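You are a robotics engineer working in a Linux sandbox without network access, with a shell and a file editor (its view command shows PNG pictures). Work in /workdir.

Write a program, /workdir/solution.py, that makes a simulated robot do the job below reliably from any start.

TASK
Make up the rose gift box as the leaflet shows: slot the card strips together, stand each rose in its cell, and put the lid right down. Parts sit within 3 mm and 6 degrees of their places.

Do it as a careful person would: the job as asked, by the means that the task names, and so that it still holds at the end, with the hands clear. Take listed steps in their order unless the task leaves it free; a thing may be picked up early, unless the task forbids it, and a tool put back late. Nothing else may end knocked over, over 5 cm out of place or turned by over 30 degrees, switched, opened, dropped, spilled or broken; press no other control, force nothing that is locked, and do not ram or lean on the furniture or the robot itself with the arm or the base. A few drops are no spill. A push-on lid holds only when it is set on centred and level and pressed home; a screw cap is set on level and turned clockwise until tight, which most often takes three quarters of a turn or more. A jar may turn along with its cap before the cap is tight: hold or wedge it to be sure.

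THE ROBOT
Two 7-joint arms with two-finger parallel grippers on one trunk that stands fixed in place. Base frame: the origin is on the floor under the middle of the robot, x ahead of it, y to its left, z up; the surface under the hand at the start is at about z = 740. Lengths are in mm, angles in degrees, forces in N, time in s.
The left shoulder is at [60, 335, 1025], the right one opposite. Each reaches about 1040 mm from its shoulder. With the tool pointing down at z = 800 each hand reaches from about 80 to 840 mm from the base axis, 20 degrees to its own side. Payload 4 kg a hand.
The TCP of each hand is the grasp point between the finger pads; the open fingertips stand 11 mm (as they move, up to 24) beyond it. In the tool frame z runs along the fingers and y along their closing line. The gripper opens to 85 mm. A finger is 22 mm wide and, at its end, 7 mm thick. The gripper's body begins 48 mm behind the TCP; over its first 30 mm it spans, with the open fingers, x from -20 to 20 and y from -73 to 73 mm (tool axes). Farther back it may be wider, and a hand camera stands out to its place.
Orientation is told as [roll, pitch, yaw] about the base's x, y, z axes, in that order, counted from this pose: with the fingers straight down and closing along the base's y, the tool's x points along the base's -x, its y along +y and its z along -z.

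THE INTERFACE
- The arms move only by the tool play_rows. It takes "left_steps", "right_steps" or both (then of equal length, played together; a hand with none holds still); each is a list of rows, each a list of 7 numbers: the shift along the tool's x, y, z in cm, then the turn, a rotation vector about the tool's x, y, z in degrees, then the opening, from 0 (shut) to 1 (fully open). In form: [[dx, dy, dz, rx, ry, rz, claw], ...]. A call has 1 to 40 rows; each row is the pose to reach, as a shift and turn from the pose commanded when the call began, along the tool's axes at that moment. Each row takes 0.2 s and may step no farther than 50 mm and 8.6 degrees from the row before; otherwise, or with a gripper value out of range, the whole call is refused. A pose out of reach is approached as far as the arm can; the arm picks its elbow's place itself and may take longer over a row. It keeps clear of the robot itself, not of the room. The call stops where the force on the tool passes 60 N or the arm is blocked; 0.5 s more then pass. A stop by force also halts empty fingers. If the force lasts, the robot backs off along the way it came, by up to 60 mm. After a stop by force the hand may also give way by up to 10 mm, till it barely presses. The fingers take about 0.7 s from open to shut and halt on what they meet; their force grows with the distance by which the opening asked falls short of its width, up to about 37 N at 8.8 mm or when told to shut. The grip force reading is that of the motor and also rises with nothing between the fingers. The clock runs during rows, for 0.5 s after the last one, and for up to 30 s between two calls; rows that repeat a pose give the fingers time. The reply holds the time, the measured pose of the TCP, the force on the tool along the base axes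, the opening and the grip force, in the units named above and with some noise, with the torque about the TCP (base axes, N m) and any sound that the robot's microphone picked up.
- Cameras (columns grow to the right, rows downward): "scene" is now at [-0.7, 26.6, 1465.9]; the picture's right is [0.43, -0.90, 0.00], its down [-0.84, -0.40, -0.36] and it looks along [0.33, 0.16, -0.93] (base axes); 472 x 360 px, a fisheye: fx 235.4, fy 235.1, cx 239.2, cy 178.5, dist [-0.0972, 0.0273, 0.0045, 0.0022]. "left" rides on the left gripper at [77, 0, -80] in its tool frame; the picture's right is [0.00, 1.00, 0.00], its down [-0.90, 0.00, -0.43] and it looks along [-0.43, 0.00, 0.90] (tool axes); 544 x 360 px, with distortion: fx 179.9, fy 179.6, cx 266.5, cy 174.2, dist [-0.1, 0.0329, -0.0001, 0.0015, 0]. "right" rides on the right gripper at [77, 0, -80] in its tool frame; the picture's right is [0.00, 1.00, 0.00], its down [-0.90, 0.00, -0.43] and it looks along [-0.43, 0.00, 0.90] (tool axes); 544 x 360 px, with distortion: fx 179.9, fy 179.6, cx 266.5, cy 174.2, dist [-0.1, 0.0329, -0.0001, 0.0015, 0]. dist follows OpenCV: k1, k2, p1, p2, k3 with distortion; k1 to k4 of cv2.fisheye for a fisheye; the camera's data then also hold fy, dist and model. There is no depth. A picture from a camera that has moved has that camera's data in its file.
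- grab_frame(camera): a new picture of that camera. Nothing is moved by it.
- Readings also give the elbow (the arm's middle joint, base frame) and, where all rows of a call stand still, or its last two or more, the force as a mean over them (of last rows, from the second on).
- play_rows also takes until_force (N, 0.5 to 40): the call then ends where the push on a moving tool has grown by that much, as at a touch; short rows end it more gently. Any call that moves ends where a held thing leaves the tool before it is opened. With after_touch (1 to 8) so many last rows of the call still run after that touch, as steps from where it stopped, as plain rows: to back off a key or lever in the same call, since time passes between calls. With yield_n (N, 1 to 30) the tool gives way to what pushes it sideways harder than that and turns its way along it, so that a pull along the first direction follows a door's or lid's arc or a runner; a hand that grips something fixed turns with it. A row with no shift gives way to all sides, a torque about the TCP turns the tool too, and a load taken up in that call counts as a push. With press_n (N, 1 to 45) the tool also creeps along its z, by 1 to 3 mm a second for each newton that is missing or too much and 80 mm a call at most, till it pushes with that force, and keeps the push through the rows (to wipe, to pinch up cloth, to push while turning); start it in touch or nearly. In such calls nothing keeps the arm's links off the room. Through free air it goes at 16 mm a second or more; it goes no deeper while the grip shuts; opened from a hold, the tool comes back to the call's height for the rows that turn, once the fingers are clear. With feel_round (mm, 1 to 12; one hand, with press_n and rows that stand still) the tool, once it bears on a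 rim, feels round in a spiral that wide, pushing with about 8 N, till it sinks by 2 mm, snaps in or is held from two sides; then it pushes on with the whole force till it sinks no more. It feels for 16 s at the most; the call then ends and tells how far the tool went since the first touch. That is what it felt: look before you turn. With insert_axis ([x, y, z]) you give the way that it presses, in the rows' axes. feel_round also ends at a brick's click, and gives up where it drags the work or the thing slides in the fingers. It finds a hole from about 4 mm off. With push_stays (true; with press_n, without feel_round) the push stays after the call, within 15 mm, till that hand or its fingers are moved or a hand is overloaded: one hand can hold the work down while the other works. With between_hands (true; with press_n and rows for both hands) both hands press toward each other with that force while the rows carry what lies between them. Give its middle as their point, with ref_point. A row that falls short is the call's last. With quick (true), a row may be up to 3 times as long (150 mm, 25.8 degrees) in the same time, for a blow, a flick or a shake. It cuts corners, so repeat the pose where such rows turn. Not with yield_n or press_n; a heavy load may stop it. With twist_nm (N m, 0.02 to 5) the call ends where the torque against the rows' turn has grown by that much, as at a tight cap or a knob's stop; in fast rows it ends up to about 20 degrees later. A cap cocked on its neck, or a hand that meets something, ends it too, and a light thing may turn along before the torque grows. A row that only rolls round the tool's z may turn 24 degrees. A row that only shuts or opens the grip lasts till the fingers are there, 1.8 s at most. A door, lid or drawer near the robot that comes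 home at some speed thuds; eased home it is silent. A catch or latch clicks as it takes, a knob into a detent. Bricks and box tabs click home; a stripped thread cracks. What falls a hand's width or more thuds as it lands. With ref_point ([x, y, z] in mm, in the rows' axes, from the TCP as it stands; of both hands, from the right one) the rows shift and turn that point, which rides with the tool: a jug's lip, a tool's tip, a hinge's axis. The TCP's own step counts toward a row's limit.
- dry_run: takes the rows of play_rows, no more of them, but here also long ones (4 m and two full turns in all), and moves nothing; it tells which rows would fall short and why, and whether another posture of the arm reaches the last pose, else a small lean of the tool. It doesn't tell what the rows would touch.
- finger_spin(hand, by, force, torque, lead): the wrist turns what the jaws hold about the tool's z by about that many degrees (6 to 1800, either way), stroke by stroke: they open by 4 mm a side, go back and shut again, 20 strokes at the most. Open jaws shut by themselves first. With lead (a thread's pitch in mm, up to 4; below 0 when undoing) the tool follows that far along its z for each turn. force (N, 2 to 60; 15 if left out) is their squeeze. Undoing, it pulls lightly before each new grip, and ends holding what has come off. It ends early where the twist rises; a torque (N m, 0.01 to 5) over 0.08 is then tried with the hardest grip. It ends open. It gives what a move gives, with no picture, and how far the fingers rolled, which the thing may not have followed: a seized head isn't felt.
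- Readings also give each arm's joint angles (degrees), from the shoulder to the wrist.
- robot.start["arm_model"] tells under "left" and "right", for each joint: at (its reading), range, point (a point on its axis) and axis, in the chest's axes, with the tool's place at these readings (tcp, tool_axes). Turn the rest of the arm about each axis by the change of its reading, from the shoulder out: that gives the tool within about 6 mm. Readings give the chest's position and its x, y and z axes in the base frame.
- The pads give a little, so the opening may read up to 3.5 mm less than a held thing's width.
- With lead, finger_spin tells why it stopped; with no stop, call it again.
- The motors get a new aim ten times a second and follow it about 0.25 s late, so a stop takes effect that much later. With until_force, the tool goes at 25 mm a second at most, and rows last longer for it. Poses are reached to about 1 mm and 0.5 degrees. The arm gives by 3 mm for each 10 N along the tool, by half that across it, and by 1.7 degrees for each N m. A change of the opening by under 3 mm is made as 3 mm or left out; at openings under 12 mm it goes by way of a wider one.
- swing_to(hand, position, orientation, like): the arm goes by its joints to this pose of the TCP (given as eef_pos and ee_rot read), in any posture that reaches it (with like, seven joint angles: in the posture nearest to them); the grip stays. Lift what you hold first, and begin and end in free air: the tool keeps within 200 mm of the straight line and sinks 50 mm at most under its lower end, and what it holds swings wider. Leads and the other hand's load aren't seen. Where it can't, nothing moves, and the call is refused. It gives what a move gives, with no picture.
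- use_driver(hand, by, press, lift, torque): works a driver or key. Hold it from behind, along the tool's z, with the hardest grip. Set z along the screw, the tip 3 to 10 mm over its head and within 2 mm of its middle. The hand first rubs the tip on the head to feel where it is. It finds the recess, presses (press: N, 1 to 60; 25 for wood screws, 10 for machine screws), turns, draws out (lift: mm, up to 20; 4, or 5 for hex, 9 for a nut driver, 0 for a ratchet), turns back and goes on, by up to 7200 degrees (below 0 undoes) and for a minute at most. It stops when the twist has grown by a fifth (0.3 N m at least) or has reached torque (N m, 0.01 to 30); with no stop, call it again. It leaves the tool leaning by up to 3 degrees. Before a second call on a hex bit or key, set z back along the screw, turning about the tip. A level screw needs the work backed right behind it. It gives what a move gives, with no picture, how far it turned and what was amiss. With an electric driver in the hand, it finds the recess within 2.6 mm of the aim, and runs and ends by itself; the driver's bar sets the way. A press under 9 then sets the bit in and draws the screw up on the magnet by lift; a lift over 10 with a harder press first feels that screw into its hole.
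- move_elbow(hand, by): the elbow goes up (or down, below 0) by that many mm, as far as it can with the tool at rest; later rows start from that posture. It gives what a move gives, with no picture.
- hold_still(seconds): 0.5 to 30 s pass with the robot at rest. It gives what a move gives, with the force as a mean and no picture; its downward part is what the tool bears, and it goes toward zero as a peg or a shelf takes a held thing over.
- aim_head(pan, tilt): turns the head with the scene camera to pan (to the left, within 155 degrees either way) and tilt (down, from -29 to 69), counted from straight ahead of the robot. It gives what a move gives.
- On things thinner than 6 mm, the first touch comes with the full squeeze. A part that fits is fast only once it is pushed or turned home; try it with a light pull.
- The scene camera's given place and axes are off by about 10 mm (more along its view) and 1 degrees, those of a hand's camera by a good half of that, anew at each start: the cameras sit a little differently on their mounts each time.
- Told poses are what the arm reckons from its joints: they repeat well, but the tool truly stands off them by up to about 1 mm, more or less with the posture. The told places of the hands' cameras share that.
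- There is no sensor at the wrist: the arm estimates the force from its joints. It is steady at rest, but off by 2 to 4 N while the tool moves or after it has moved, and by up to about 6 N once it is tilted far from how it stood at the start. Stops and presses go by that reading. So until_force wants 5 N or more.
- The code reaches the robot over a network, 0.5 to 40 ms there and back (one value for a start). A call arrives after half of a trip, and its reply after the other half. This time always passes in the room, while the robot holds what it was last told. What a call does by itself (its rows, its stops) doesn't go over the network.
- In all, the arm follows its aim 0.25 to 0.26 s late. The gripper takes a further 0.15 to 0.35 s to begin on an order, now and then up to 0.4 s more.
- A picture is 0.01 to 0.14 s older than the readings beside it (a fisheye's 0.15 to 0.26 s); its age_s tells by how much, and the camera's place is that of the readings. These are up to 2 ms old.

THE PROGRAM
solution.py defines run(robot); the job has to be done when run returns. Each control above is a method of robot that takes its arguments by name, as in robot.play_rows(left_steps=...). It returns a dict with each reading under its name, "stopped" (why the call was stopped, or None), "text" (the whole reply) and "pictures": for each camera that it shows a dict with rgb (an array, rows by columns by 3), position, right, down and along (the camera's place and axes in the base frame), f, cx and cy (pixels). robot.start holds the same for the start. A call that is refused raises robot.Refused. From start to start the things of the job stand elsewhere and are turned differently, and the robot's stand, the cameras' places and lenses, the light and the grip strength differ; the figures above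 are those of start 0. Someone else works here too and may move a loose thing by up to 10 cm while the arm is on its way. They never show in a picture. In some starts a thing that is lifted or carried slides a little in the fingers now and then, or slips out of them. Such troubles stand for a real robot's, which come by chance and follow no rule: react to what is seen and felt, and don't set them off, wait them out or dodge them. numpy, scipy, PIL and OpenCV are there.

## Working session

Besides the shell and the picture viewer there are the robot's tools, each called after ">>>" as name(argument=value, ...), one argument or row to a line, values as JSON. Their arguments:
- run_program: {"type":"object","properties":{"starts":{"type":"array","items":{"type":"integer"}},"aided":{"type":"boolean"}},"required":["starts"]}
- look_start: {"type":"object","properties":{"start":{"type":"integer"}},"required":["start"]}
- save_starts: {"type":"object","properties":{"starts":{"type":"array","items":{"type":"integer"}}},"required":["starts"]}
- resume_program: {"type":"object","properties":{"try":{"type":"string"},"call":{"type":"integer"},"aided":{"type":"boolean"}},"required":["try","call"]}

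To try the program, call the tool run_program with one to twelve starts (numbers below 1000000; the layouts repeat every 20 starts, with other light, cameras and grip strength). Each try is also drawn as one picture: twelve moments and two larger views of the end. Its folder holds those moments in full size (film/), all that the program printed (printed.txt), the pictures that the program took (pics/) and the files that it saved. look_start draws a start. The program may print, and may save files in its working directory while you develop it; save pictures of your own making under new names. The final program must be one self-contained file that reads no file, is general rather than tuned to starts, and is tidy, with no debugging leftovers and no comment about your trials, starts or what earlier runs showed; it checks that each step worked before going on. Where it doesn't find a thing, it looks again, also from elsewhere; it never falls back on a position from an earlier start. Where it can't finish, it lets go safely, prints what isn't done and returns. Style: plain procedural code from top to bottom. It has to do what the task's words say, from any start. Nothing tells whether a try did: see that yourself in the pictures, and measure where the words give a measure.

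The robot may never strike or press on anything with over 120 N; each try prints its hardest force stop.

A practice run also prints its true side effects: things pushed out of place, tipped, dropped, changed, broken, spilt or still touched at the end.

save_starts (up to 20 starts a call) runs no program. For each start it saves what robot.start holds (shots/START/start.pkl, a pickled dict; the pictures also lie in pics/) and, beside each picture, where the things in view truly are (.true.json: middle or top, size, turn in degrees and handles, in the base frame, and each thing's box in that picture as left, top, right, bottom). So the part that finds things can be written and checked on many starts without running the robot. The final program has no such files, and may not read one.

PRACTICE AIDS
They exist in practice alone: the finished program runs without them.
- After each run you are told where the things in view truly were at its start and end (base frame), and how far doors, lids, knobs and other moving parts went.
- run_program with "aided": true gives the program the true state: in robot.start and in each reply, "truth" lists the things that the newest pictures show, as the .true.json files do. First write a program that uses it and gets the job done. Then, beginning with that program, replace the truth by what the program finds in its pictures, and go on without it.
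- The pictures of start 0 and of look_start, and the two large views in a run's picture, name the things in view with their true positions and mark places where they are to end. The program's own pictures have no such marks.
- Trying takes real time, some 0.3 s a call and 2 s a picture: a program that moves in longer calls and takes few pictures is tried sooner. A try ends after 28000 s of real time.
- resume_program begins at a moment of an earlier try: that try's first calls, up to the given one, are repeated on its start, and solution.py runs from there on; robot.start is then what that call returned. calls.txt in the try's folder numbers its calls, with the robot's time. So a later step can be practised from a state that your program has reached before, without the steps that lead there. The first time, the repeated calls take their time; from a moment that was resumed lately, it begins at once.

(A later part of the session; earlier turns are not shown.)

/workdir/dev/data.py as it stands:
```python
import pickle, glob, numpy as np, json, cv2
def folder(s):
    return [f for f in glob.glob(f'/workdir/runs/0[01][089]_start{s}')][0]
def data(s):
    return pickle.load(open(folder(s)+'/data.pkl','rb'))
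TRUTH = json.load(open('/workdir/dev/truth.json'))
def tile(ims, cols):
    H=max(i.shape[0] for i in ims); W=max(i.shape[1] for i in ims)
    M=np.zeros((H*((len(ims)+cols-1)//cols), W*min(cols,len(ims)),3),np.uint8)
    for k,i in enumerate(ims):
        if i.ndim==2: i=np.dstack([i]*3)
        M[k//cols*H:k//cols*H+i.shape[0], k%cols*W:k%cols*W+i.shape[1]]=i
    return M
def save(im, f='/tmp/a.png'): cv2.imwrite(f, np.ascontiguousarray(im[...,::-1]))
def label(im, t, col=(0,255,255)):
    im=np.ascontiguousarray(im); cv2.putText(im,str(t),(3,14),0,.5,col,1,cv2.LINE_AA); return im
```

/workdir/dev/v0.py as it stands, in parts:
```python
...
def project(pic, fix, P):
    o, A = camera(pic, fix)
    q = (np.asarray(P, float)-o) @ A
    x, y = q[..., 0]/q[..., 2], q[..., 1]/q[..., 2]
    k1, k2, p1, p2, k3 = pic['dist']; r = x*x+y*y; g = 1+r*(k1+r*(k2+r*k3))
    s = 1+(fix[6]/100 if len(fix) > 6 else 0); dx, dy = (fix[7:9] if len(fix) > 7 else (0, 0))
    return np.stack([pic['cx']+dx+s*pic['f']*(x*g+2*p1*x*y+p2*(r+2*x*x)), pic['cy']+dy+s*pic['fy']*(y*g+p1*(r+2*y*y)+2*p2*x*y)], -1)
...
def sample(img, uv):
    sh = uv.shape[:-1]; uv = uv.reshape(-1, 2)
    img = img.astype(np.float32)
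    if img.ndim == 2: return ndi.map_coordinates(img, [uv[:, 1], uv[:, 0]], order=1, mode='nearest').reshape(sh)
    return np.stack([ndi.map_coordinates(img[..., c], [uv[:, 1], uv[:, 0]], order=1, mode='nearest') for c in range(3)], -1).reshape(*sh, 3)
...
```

View /tmp/a.png

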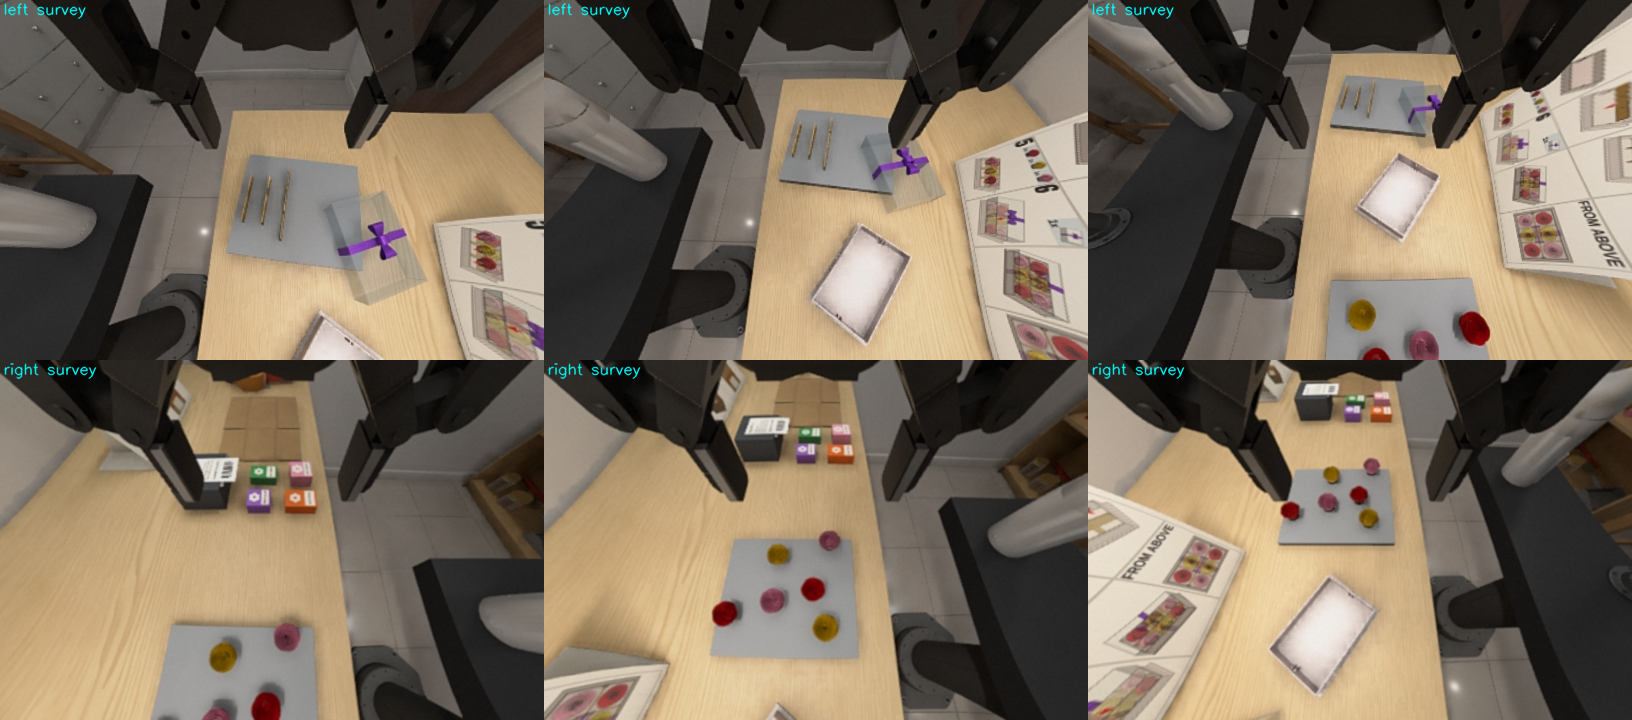

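```bash
cd /workdir && python3 -c "
import sys; sys.path.insert(0,'dev')
from data import *
ims=[]
for s in range(20):
    D=[p for p in data(s) if p['tag']=='survey']
    ims.append(label(D[2]['rgb'][::-1,::-1][40:,150:].copy(),s))
save(tile(ims,5))
"
```

```text
(no output)
```

View /tmp/a.png

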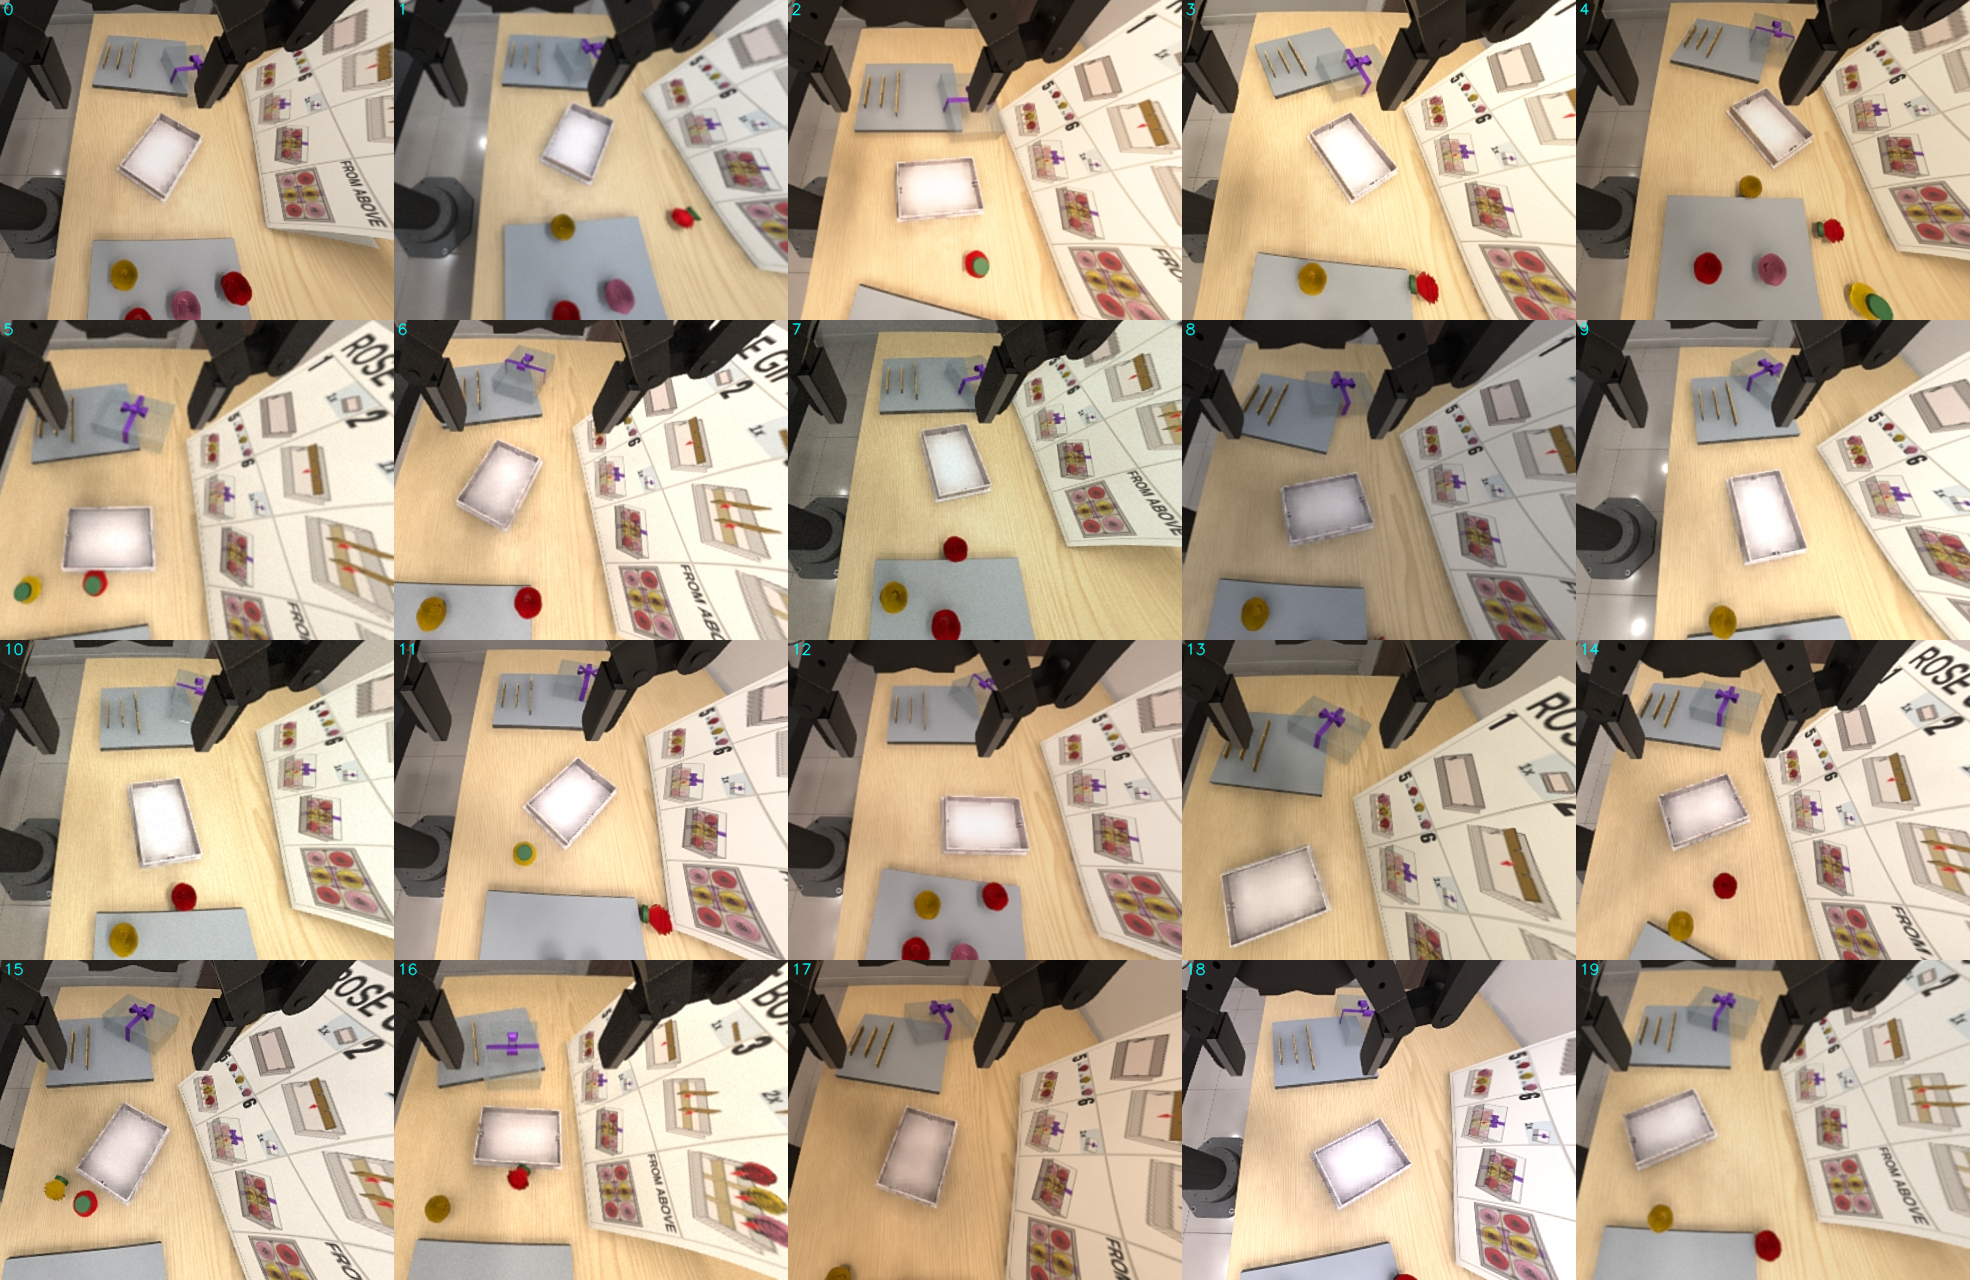

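```bash
cd /workdir && python3 -c "
import sys; sys.path.insert(0,'dev')
from data import *
ims=[]
for s in (1,2,3,4,5,8,11,13,15,16):
    D=[p for p in data(s) if p['tag']=='rose']
    for p in D[:12]:
        ims.append(label(cv2.resize(p['rgb'][::-1,::-1][135:235,227:327],None,fx=1.6,fy=1.6,interpolation=cv2.INTER_CUBIC),s))
    ims+= [np.zeros((160,160,3),np.uint8)]*(-len(ims)%12)
save(tile(ims,12))
"
```

```text
(no output)
```

View /tmp/a.png

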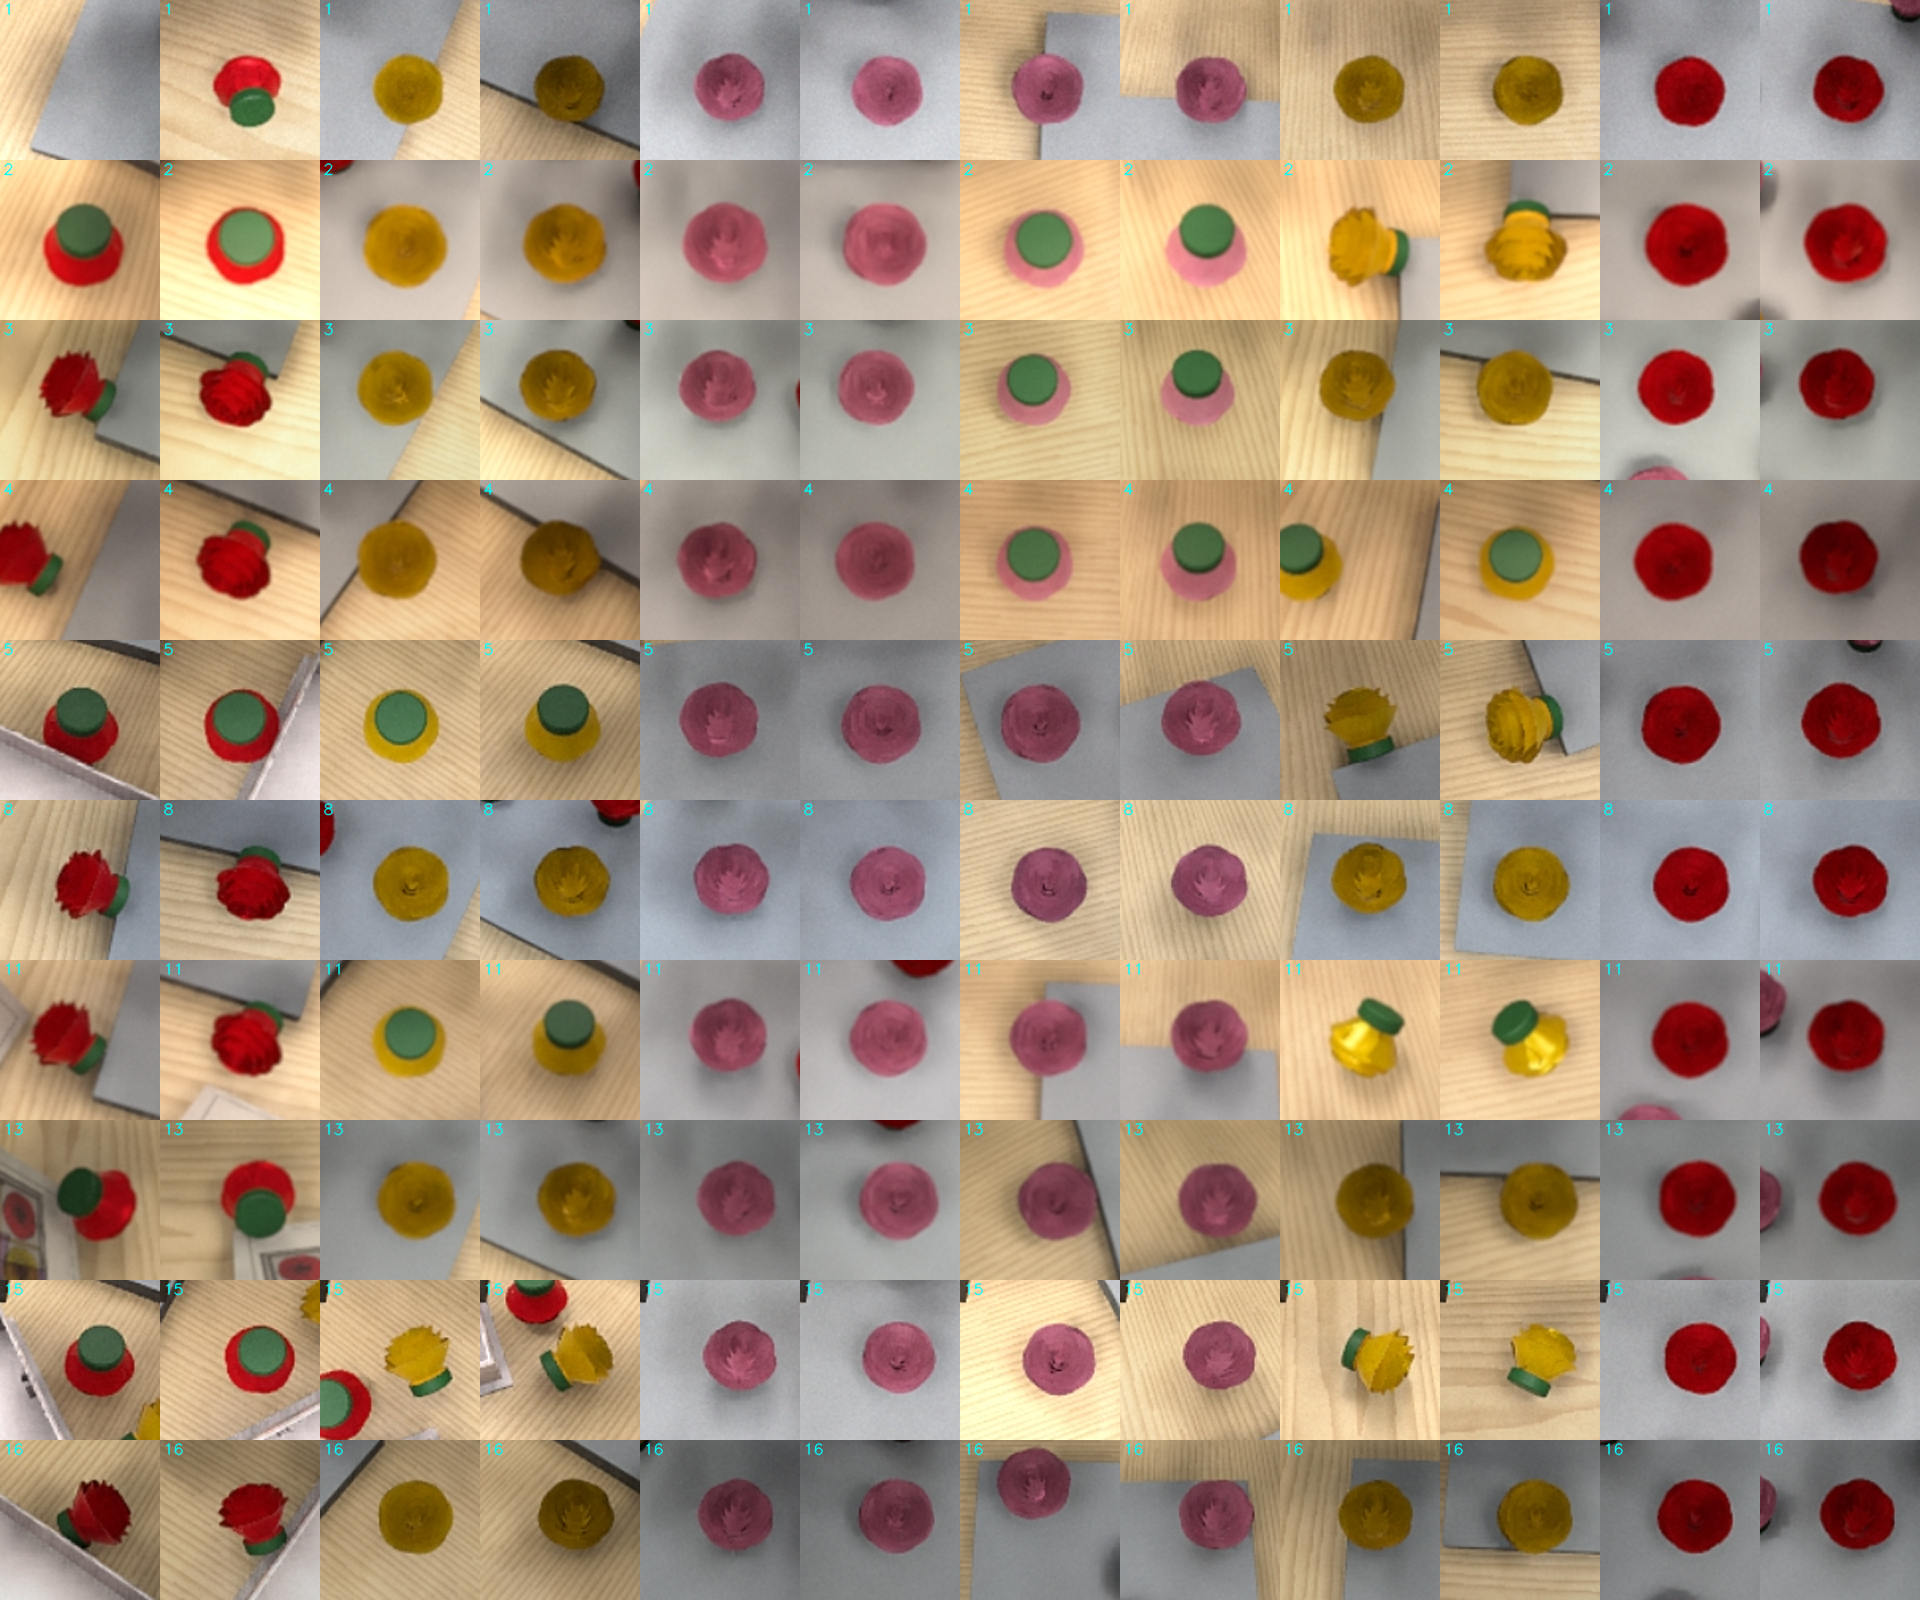

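```bash
cd /workdir && cat > dev/c1.py <<'E'
import sys; sys.path.insert(0,'dev')
from data import *; from v0 import *
np.set_printoptions(suppress=True, linewidth=200, precision=2)
Z=np.zeros(6)
def uvl(c):
    c=np.log(np.asarray(c,float)+4); return np.stack([c[...,0]-c[...,1], c[...,2]-c[...,1], c[...,1]],-1)
for s in range(20):
    D=data(s); T=TRUTH[str(s)]
    for h,k in (('left',2),('right',5)):
        p=[p for p in D if p['tag']=='survey'][k]
        X,Y=np.meshgrid(np.arange(380,700,5),np.arange(-180,200,5)); P=np.stack([X,Y,0*X+740],-1)
        c=sample(p['rgb'],project(p,Z,P)).reshape(-1,3); f=uvl(c)
        m=(f[:,1]<-.12)&(f[:,2]>4.4)
        wood=np.median(c[m],0)
        t=[t for t in T if t['name']=='gift tray'][0]; tray=np.median(sample(p['rgb'],project(p,Z,np.array(t['centre'])+np.random.randn(50,3)*[15,15,0])),0)
        t=[t for t in T if t['name']==('card strip board' if h=='left' else 'gift rose board')][0]
        board=np.median(sample(p['rgb'],project(p,Z,np.array(t['centre'])+np.random.randn(200,3)*[45,45,0])),0)
        print(s,h[0],wood.astype(int),uvl(wood),'tray',tray.astype(int),uvl(tray)-uvl(wood),'board',board.astype(int),uvl(board)-uvl(wood))
E
python3 dev/c1.py
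```

```text
0 l [208 176 134] [ 0.16 -0.26  5.2 ] tray [237 232 229] [-0.14  0.26  0.27] board [141 141 140] [-0.16  0.26 -0.22]
0 r [210 179 135] [ 0.16 -0.27  5.21] tray [239 235 231] [-0.14  0.25  0.27] board [149 146 144] [-0.14  0.26 -0.2 ]
1 l [212 188 151] [ 0.12 -0.21  5.26] tray [249 246 250] [-0.1   0.23  0.26] board [127 134 140] [-0.17  0.26 -0.33]
1 r [215 186 147] [ 0.14 -0.23  5.25] tray [248 238 235] [-0.1   0.22  0.24] board [150 151 156] [-0.15  0.26 -0.2 ]
2 l [247 210 156] [ 0.16 -0.29  5.37] tray [254 251 248] [-0.15  0.28  0.18] board [178 168 160] [-0.11  0.24 -0.21]
2 r [254 219 162] [ 0.15 -0.29  5.41] tray [254 254 254] [-0.14  0.29  0.15] board [196 182 169] [-0.07  0.22 -0.18]
3 l [247 215 159] [ 0.14 -0.29  5.39] tray [254 254 254] [-0.14  0.29  0.17] board [181 178 169] [-0.12  0.24 -0.18]
3 r [213 190 141] [ 0.11 -0.29  5.27] tray [220 225 225] [-0.13  0.29  0.16] board [149 146 136] [-0.09  0.23 -0.26]
4 l [215 179 128] [ 0.18 -0.32  5.21] tray [237 231 218] [-0.16  0.27  0.25] board [144 139 132] [-0.15  0.27 -0.24]
4 r [230 188 137] [ 0.2  -0.31  5.26] tray [245 235 225] [-0.16  0.26  0.22] board [160 149 141] [-0.13  0.26 -0.22]
5 l [223 191 145] [ 0.15 -0.27  5.28] tray [254 247 241] [-0.13  0.24  0.25] board [139 142 143] [-0.18  0.27 -0.29]
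5 r [193 166 129] [ 0.15 -0.24  5.14] tray [222 210 208] [-0.09  0.23  0.23] board [140 141 143] [-0.16  0.25 -0.15]
6 l [249 213 163] [ 0.16 -0.26  5.38] tray [253 233 229] [-0.08  0.24  0.09] board [145 144 146] [-0.15  0.27 -0.38]
6 r [228 195 150] [ 0.15 -0.25  5.3 ] tray [243 230 226] [-0.1   0.24  0.16] board [150 150 150] [-0.15  0.25 -0.26]
7 l [205 183 136] [ 0.11 -0.29  5.23] tray [231 238 235] [-0.14  0.28  0.26] board [135 140 137] [-0.14  0.27 -0.26]
7 r [232 194 142] [ 0.18 -0.3   5.29] tray [254 247 241] [-0.15  0.27  0.24] board [160 153 146] [-0.14  0.26 -0.23]
8 l [158 139 110] [ 0.13 -0.22  4.96] tray [183 177 181] [-0.1   0.24  0.24] board [109 113 120] [-0.17  0.28 -0.19]
8 r [215 192 157] [ 0.11 -0.2   5.28] tray [245 240 248] [-0.09  0.23  0.22] board [151 158 166] [-0.15  0.25 -0.19]
9 l [236 204 157] [ 0.15 -0.25  5.34] tray [254 254 254] [-0.15  0.25  0.22] board [156 158 159] [-0.16  0.26 -0.25]
9 r [186 161 125] [ 0.14 -0.25  5.11] tray [220 213 212] [-0.11  0.24  0.27] board [137 136 138] [-0.13  0.26 -0.16]
10 l [238 212 161] [ 0.11 -0.27  5.38] tray [254 253 254] [-0.11  0.27  0.18] board [162 168 166] [-0.15  0.26 -0.23]
10 r [244 218 162] [ 0.11 -0.29  5.4 ] tray [254 254 254] [-0.11  0.29  0.15] board [188 193 187] [-0.13  0.26 -0.12]
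11 l [239 204 158] [ 0.16 -0.25  5.34] tray [254 254 254] [-0.16  0.25  0.22] board [156 157 160] [-0.17  0.26 -0.25]
11 r [226 191 146] [ 0.16 -0.26  5.28] tray [254 242 238] [-0.12  0.24  0.23] board [157 153 154] [-0.14  0.26 -0.22]
12 l [226 189 144] [ 0.17 -0.27  5.26] tray [245 241 239] [-0.16  0.26  0.24] board [147 143 144] [-0.15  0.27 -0.27]
12 r [204 178 138] [ 0.14 -0.24  5.21] tray [219 220 222] [-0.14  0.25  0.21] board [137 134 136] [-0.11  0.26 -0.27]
13 l [194 165 122] [ 0.16 -0.3   5.13] tray [230 214 201] [-0.09  0.23  0.25] board [117 116 111] [-0.15  0.26 -0.34]
13 r [208 179 137] [ 0.15 -0.26  5.21] tray [247 233 226] [-0.09  0.23  0.26] board [152 152 150] [-0.15  0.25 -0.16]
14 l [229 193 148] [ 0.17 -0.26  5.29] tray [249 231 225] [-0.1   0.24  0.18] board [142 141 142] [-0.16  0.26 -0.3 ]
14 r [192 160 122] [ 0.18 -0.26  5.1 ] tray [219 202 200] [-0.1   0.24  0.23] board [136 132 133] [-0.15  0.27 -0.18]
15 l [216 185 144] [ 0.15 -0.25  5.25] tray [240 226 222] [-0.1   0.23  0.2 ] board [137 136 139] [-0.15  0.27 -0.3 ]
15 r [216 186 147] [ 0.15 -0.23  5.25] tray [239 227 225] [-0.1   0.22  0.19] board [159 159 161] [-0.15  0.24 -0.16]
16 l [223 188 140] [ 0.17 -0.28  5.26] tray [254 242 229] [-0.12  0.23  0.25] board [146 142 145] [-0.14  0.3  -0.27]
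16 r [184 161 125] [ 0.13 -0.24  5.11] tray [225 221 218] [-0.11  0.23  0.31] board [132 133 134] [-0.14  0.25 -0.18]
17 l [201 159 110] [ 0.23 -0.35  5.1 ] tray [202 175 160] [-0.09  0.26  0.1 ] board [140 131 122] [-0.16  0.28 -0.19]
17 r [194 160 112] [ 0.19 -0.35  5.11] tray [212 192 175] [-0.09  0.26  0.18] board [133 129 119] [-0.15  0.28 -0.21]
18 l [244 212 175] [ 0.14 -0.19  5.38] tray [254 254 254] [-0.14  0.19  0.18] board [162 165 178] [-0.15  0.26 -0.25]
18 r [207 181 150] [ 0.13 -0.18  5.22] tray [236 228 236] [-0.1   0.22  0.23] board [155 159 171] [-0.15  0.25 -0.12]
19 l [228 200 154] [ 0.13 -0.25  5.32] tray [234 221 217] [-0.08  0.23  0.1 ] board [148 149 150] [-0.14  0.26 -0.28]
19 r [245 212 169] [ 0.14 -0.22  5.38] tray [252 238 238] [-0.08  0.22  0.11] board [165 160 164] [-0.11  0.24 -0.28]
```

```bash
cd /workdir && cat > dev/eye.py <<'E'
import cv2
import numpy as np
from scipy import ndimage
from scipy.optimize import least_squares
from scipy.spatial.transform import Rotation

TABLE, BOARD, FLOOR, RIM = 740., 754., 744., 770.
RIM_HALF = np.array([80., 54.])
mount = {"left": np.zeros(6), "right": np.zeros(6)}
cast = {}


def turn(yaw):
    c, s = np.cos(np.radians(yaw)), np.sin(np.radians(yaw))
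    return np.array([[c, -s, 0], [s, c, 0], [0, 0, 1]])


def place(spot, points):
    """Points of a thing that lies at spot (x, y, yaw), in the base frame."""
    return np.asarray(points, float) @ turn(spot[2]).T + [spot[0], spot[1], 0]


def camera(pic, fix=None):
    fix = mount[pic["hand"]] if fix is None else fix
    frame = np.array([pic["right"], pic["down"], pic["along"]], float).T
    return pic["position"] + frame @ fix[:3], frame @ Rotation.from_rotvec(np.radians(fix[3:])).as_matrix()


def project(pic, points, fix=None):
    origin, frame = camera(pic, fix)
    q = (np.asarray(points, float) - origin) @ frame
    x, y = np.moveaxis(q[..., :2] / np.maximum(q[..., 2:], 1), -1, 0)
    k1, k2, p1, p2, k3 = pic["dist"]
    r = x * x + y * y
    g = 1 + r * (k1 + r * (k2 + r * k3))
    return np.stack([pic["cx"] + pic["f"] * (x * g + 2 * p1 * x * y + p2 * (r + 2 * x * x)),
                     pic["cy"] + pic["fy"] * (y * g + p1 * (r + 2 * y * y) + 2 * p2 * x * y)], -1)


def sample(image, pixels, outside=0.):
    flat = np.clip(pixels, -9, 9999).astype(np.float32).reshape(-1, pixels.shape[-2], 2)
    values = cv2.remap(image.astype(np.float32), flat, None, cv2.INTER_LINEAR, borderValue=[outside] * 4)
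    return values.reshape(pixels.shape[:-1] + image.shape[2:])


def grid(xs, ys, z):
    x, y = np.meshgrid(xs, ys, indexing="ij")
    return np.stack([x, y, np.full(x.shape, z, float)], -1)


def hues(rgb):
    light = np.log(rgb.astype(np.float32) + 6)
    return light[..., 0] - light[..., 1], light[..., 2] - light[..., 1]


def learn_cast(pic):
    """The camera's colour cast, from the wood of the table."""
    rgb = sample(pic["rgb"], project(pic, grid(np.arange(380, 720, 4), np.arange(-200, 200, 4), TABLE)))
    warm, blue = hues(rgb)
    wood = (blue < -.14) & (blue > -.5) & (warm > .04) & (warm < .35) & (rgb[..., 1] > 80)
    cast[pic["hand"]] = np.median(warm[wood]) - .15, np.median(blue[wood]) + .26


def sort_colours(pic):
    rgb = cv2.GaussianBlur(pic["rgb"].astype(np.float32), (0, 0), .6)
    warm, blue = hues(rgb)
    warm, blue = warm - cast[pic["hand"]][0], blue - cast[pic["hand"]][1]
    bright = rgb.max(-1)
    pic["dark"] = ndimage.binary_dilation(ndimage.binary_opening(
        (bright < 75) & (np.hypot(warm, blue) < .35), iterations=2), iterations=4)
    pic["purple"] = (blue > .3) & (blue > warm + .05)
    pic["green"] = warm < -.15
    pic["red"] = (warm > .8) & (blue < .6 * warm) & ((warm > 1.15) | (blue < .1))
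    pic["pink"] = (warm > .27) & (blue > -.06) & ~pic["red"] & ~pic["purple"]
    pic["yellow"] = (blue < -.75) & (warm < .7) & (warm > -.1)
    pic["wood"] = (blue < -.13) & (blue > -.48) & (warm > -.02) & (warm < .32) & (bright > 70)
    pic["grey"] = (abs(blue) < .13) & (abs(warm) < .15) & (bright > 60)
    pic["warm"], pic["blue"], pic["bright"] = warm, blue, bright
    return pic
E
cat > dev/c2.py <<'E'
import sys; sys.path.insert(0,'dev')
from data import *; from eye import *
COL=dict(wood=(200,170,120),grey=(150,150,150),red=(255,0,0),pink=(255,120,200),yellow=(255,255,0),green=(0,200,0),purple=(120,0,255))
def paint(p):
    im=np.full_like(p['rgb'],255)
    for k,c in COL.items(): im[p[k]]=c
    im[p['dark']]//=3
    return im
def prep(s):
    D=data(s); S=[p for p in D if p['tag']=='survey']
    learn_cast(S[2]); learn_cast(S[5])
    for p in D: sort_colours(p)
    return D
if __name__=='__main__':
    ims=[]
    for s in (2,3,5,8,11,13,17,18):
        D=prep(s); S=[p for p in D if p['tag']=='survey']
        for p in (S[1],S[4]): ims+= [label(p['rgb'][::-1,::-1][70:,60:-20].copy(),s),paint(p)[::-1,::-1][70:,60:-20]]
    save(tile(ims[:20],4))
E
python3 dev/c2.py
```

```text
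(no output)
```

View /tmp/a.png

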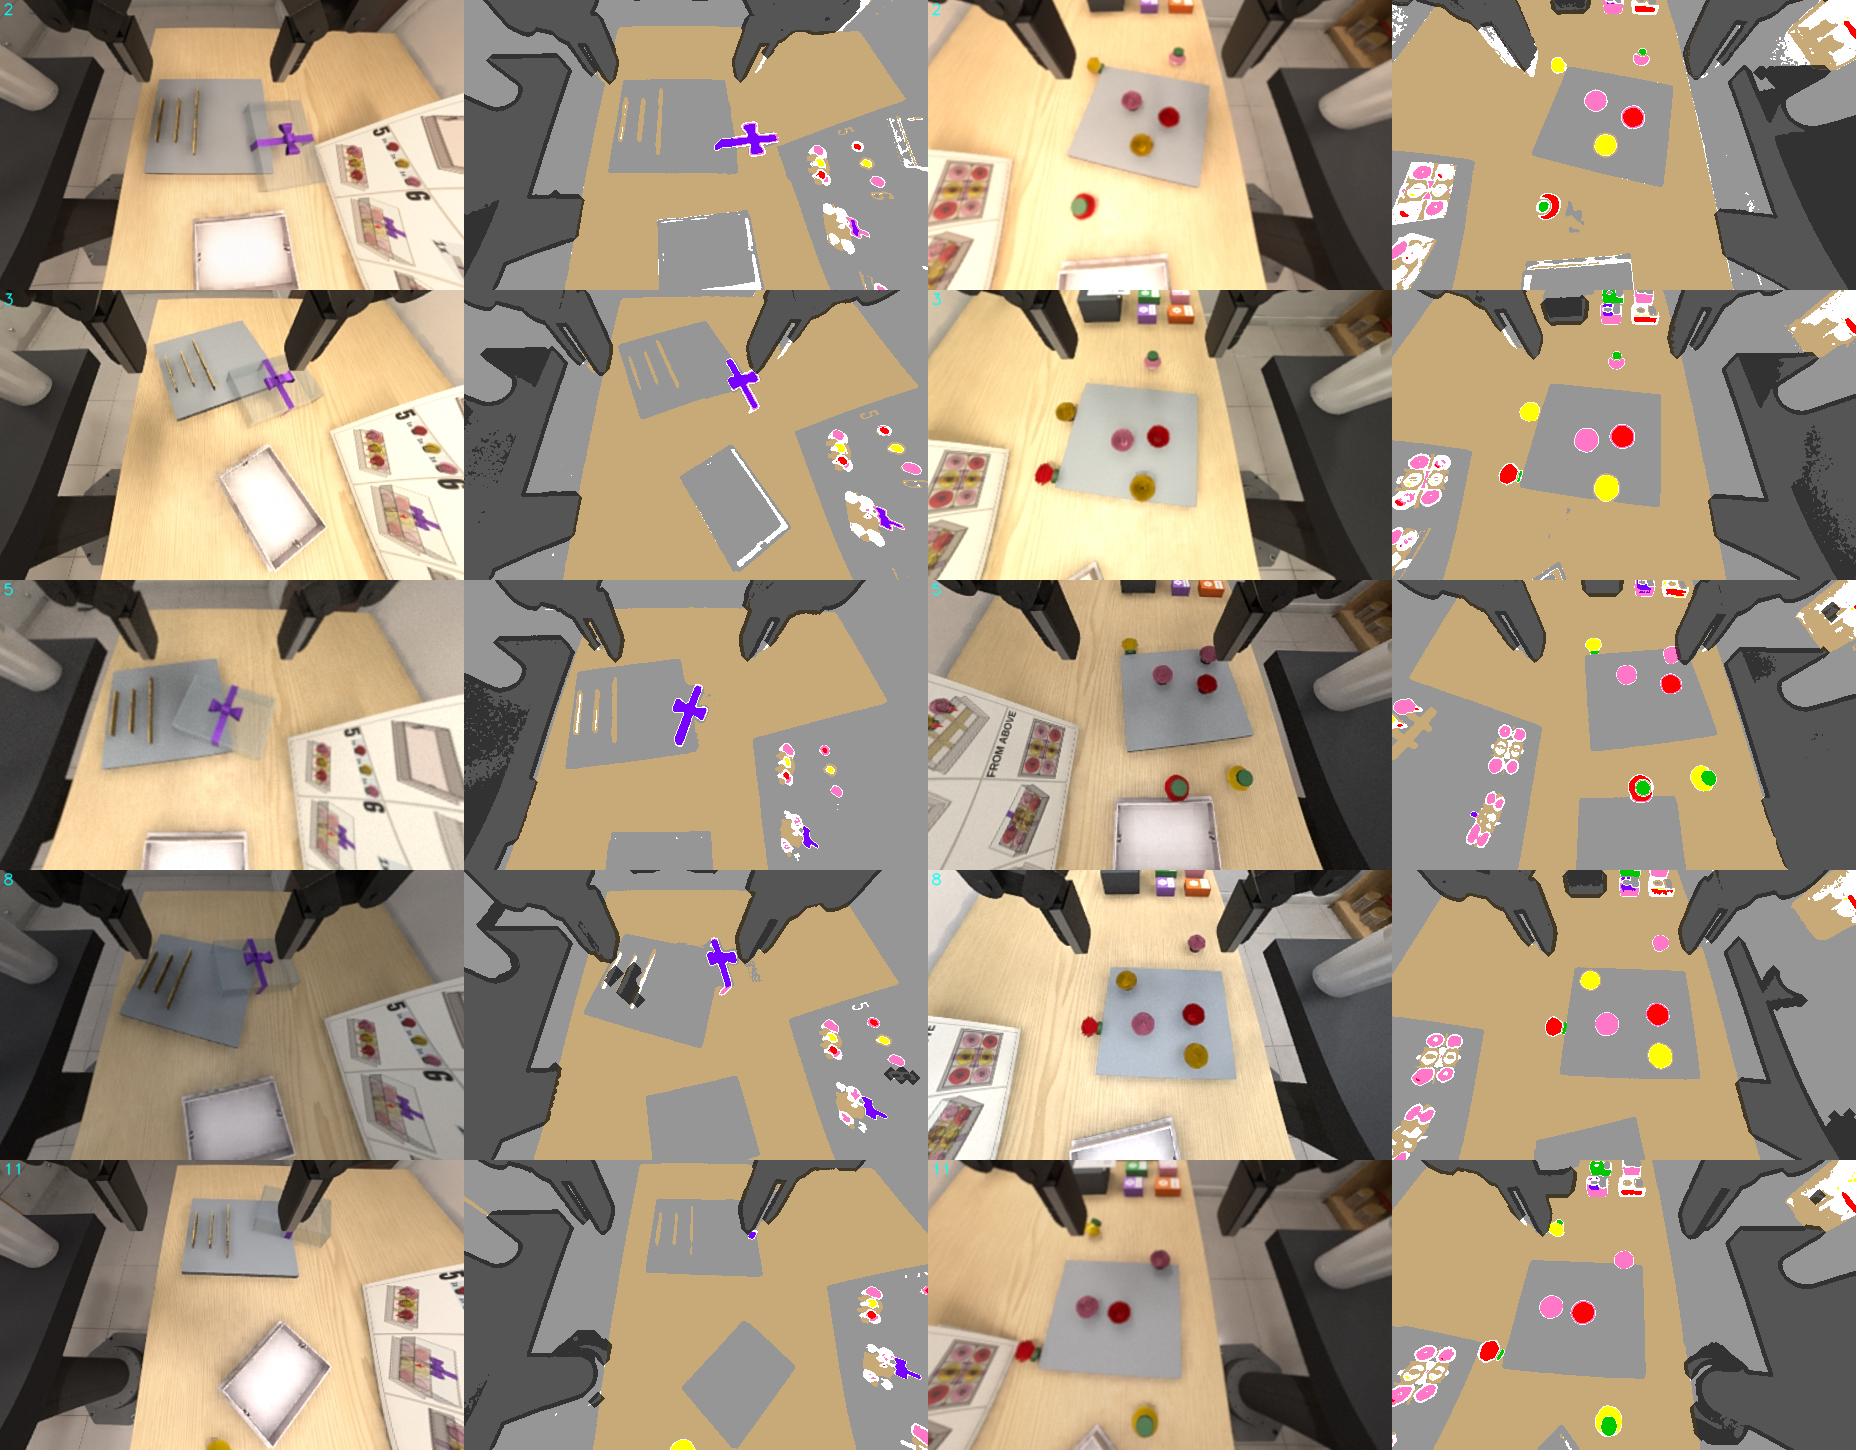

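```bash
cd /workdir && python3 -c "
import sys; sys.path.insert(0,'dev')
from data import *
ims=[]
for s,h,k in ((2,'right',1),(11,'right',0),(3,'left',4),(8,'left',2),(17,'left',1),(10,'right',4)):
    p=[p for p in data(s) if p['tag']=='cal' and p['hand']==h][k]
    ims.append(label(cv2.resize(p['rgb'][::-1,::-1][80:300,160:390],None,fx=2.8,fy=2.8,interpolation=cv2.INTER_CUBIC),s))
save(tile(ims,3))
"
```

```text
(no output)
```

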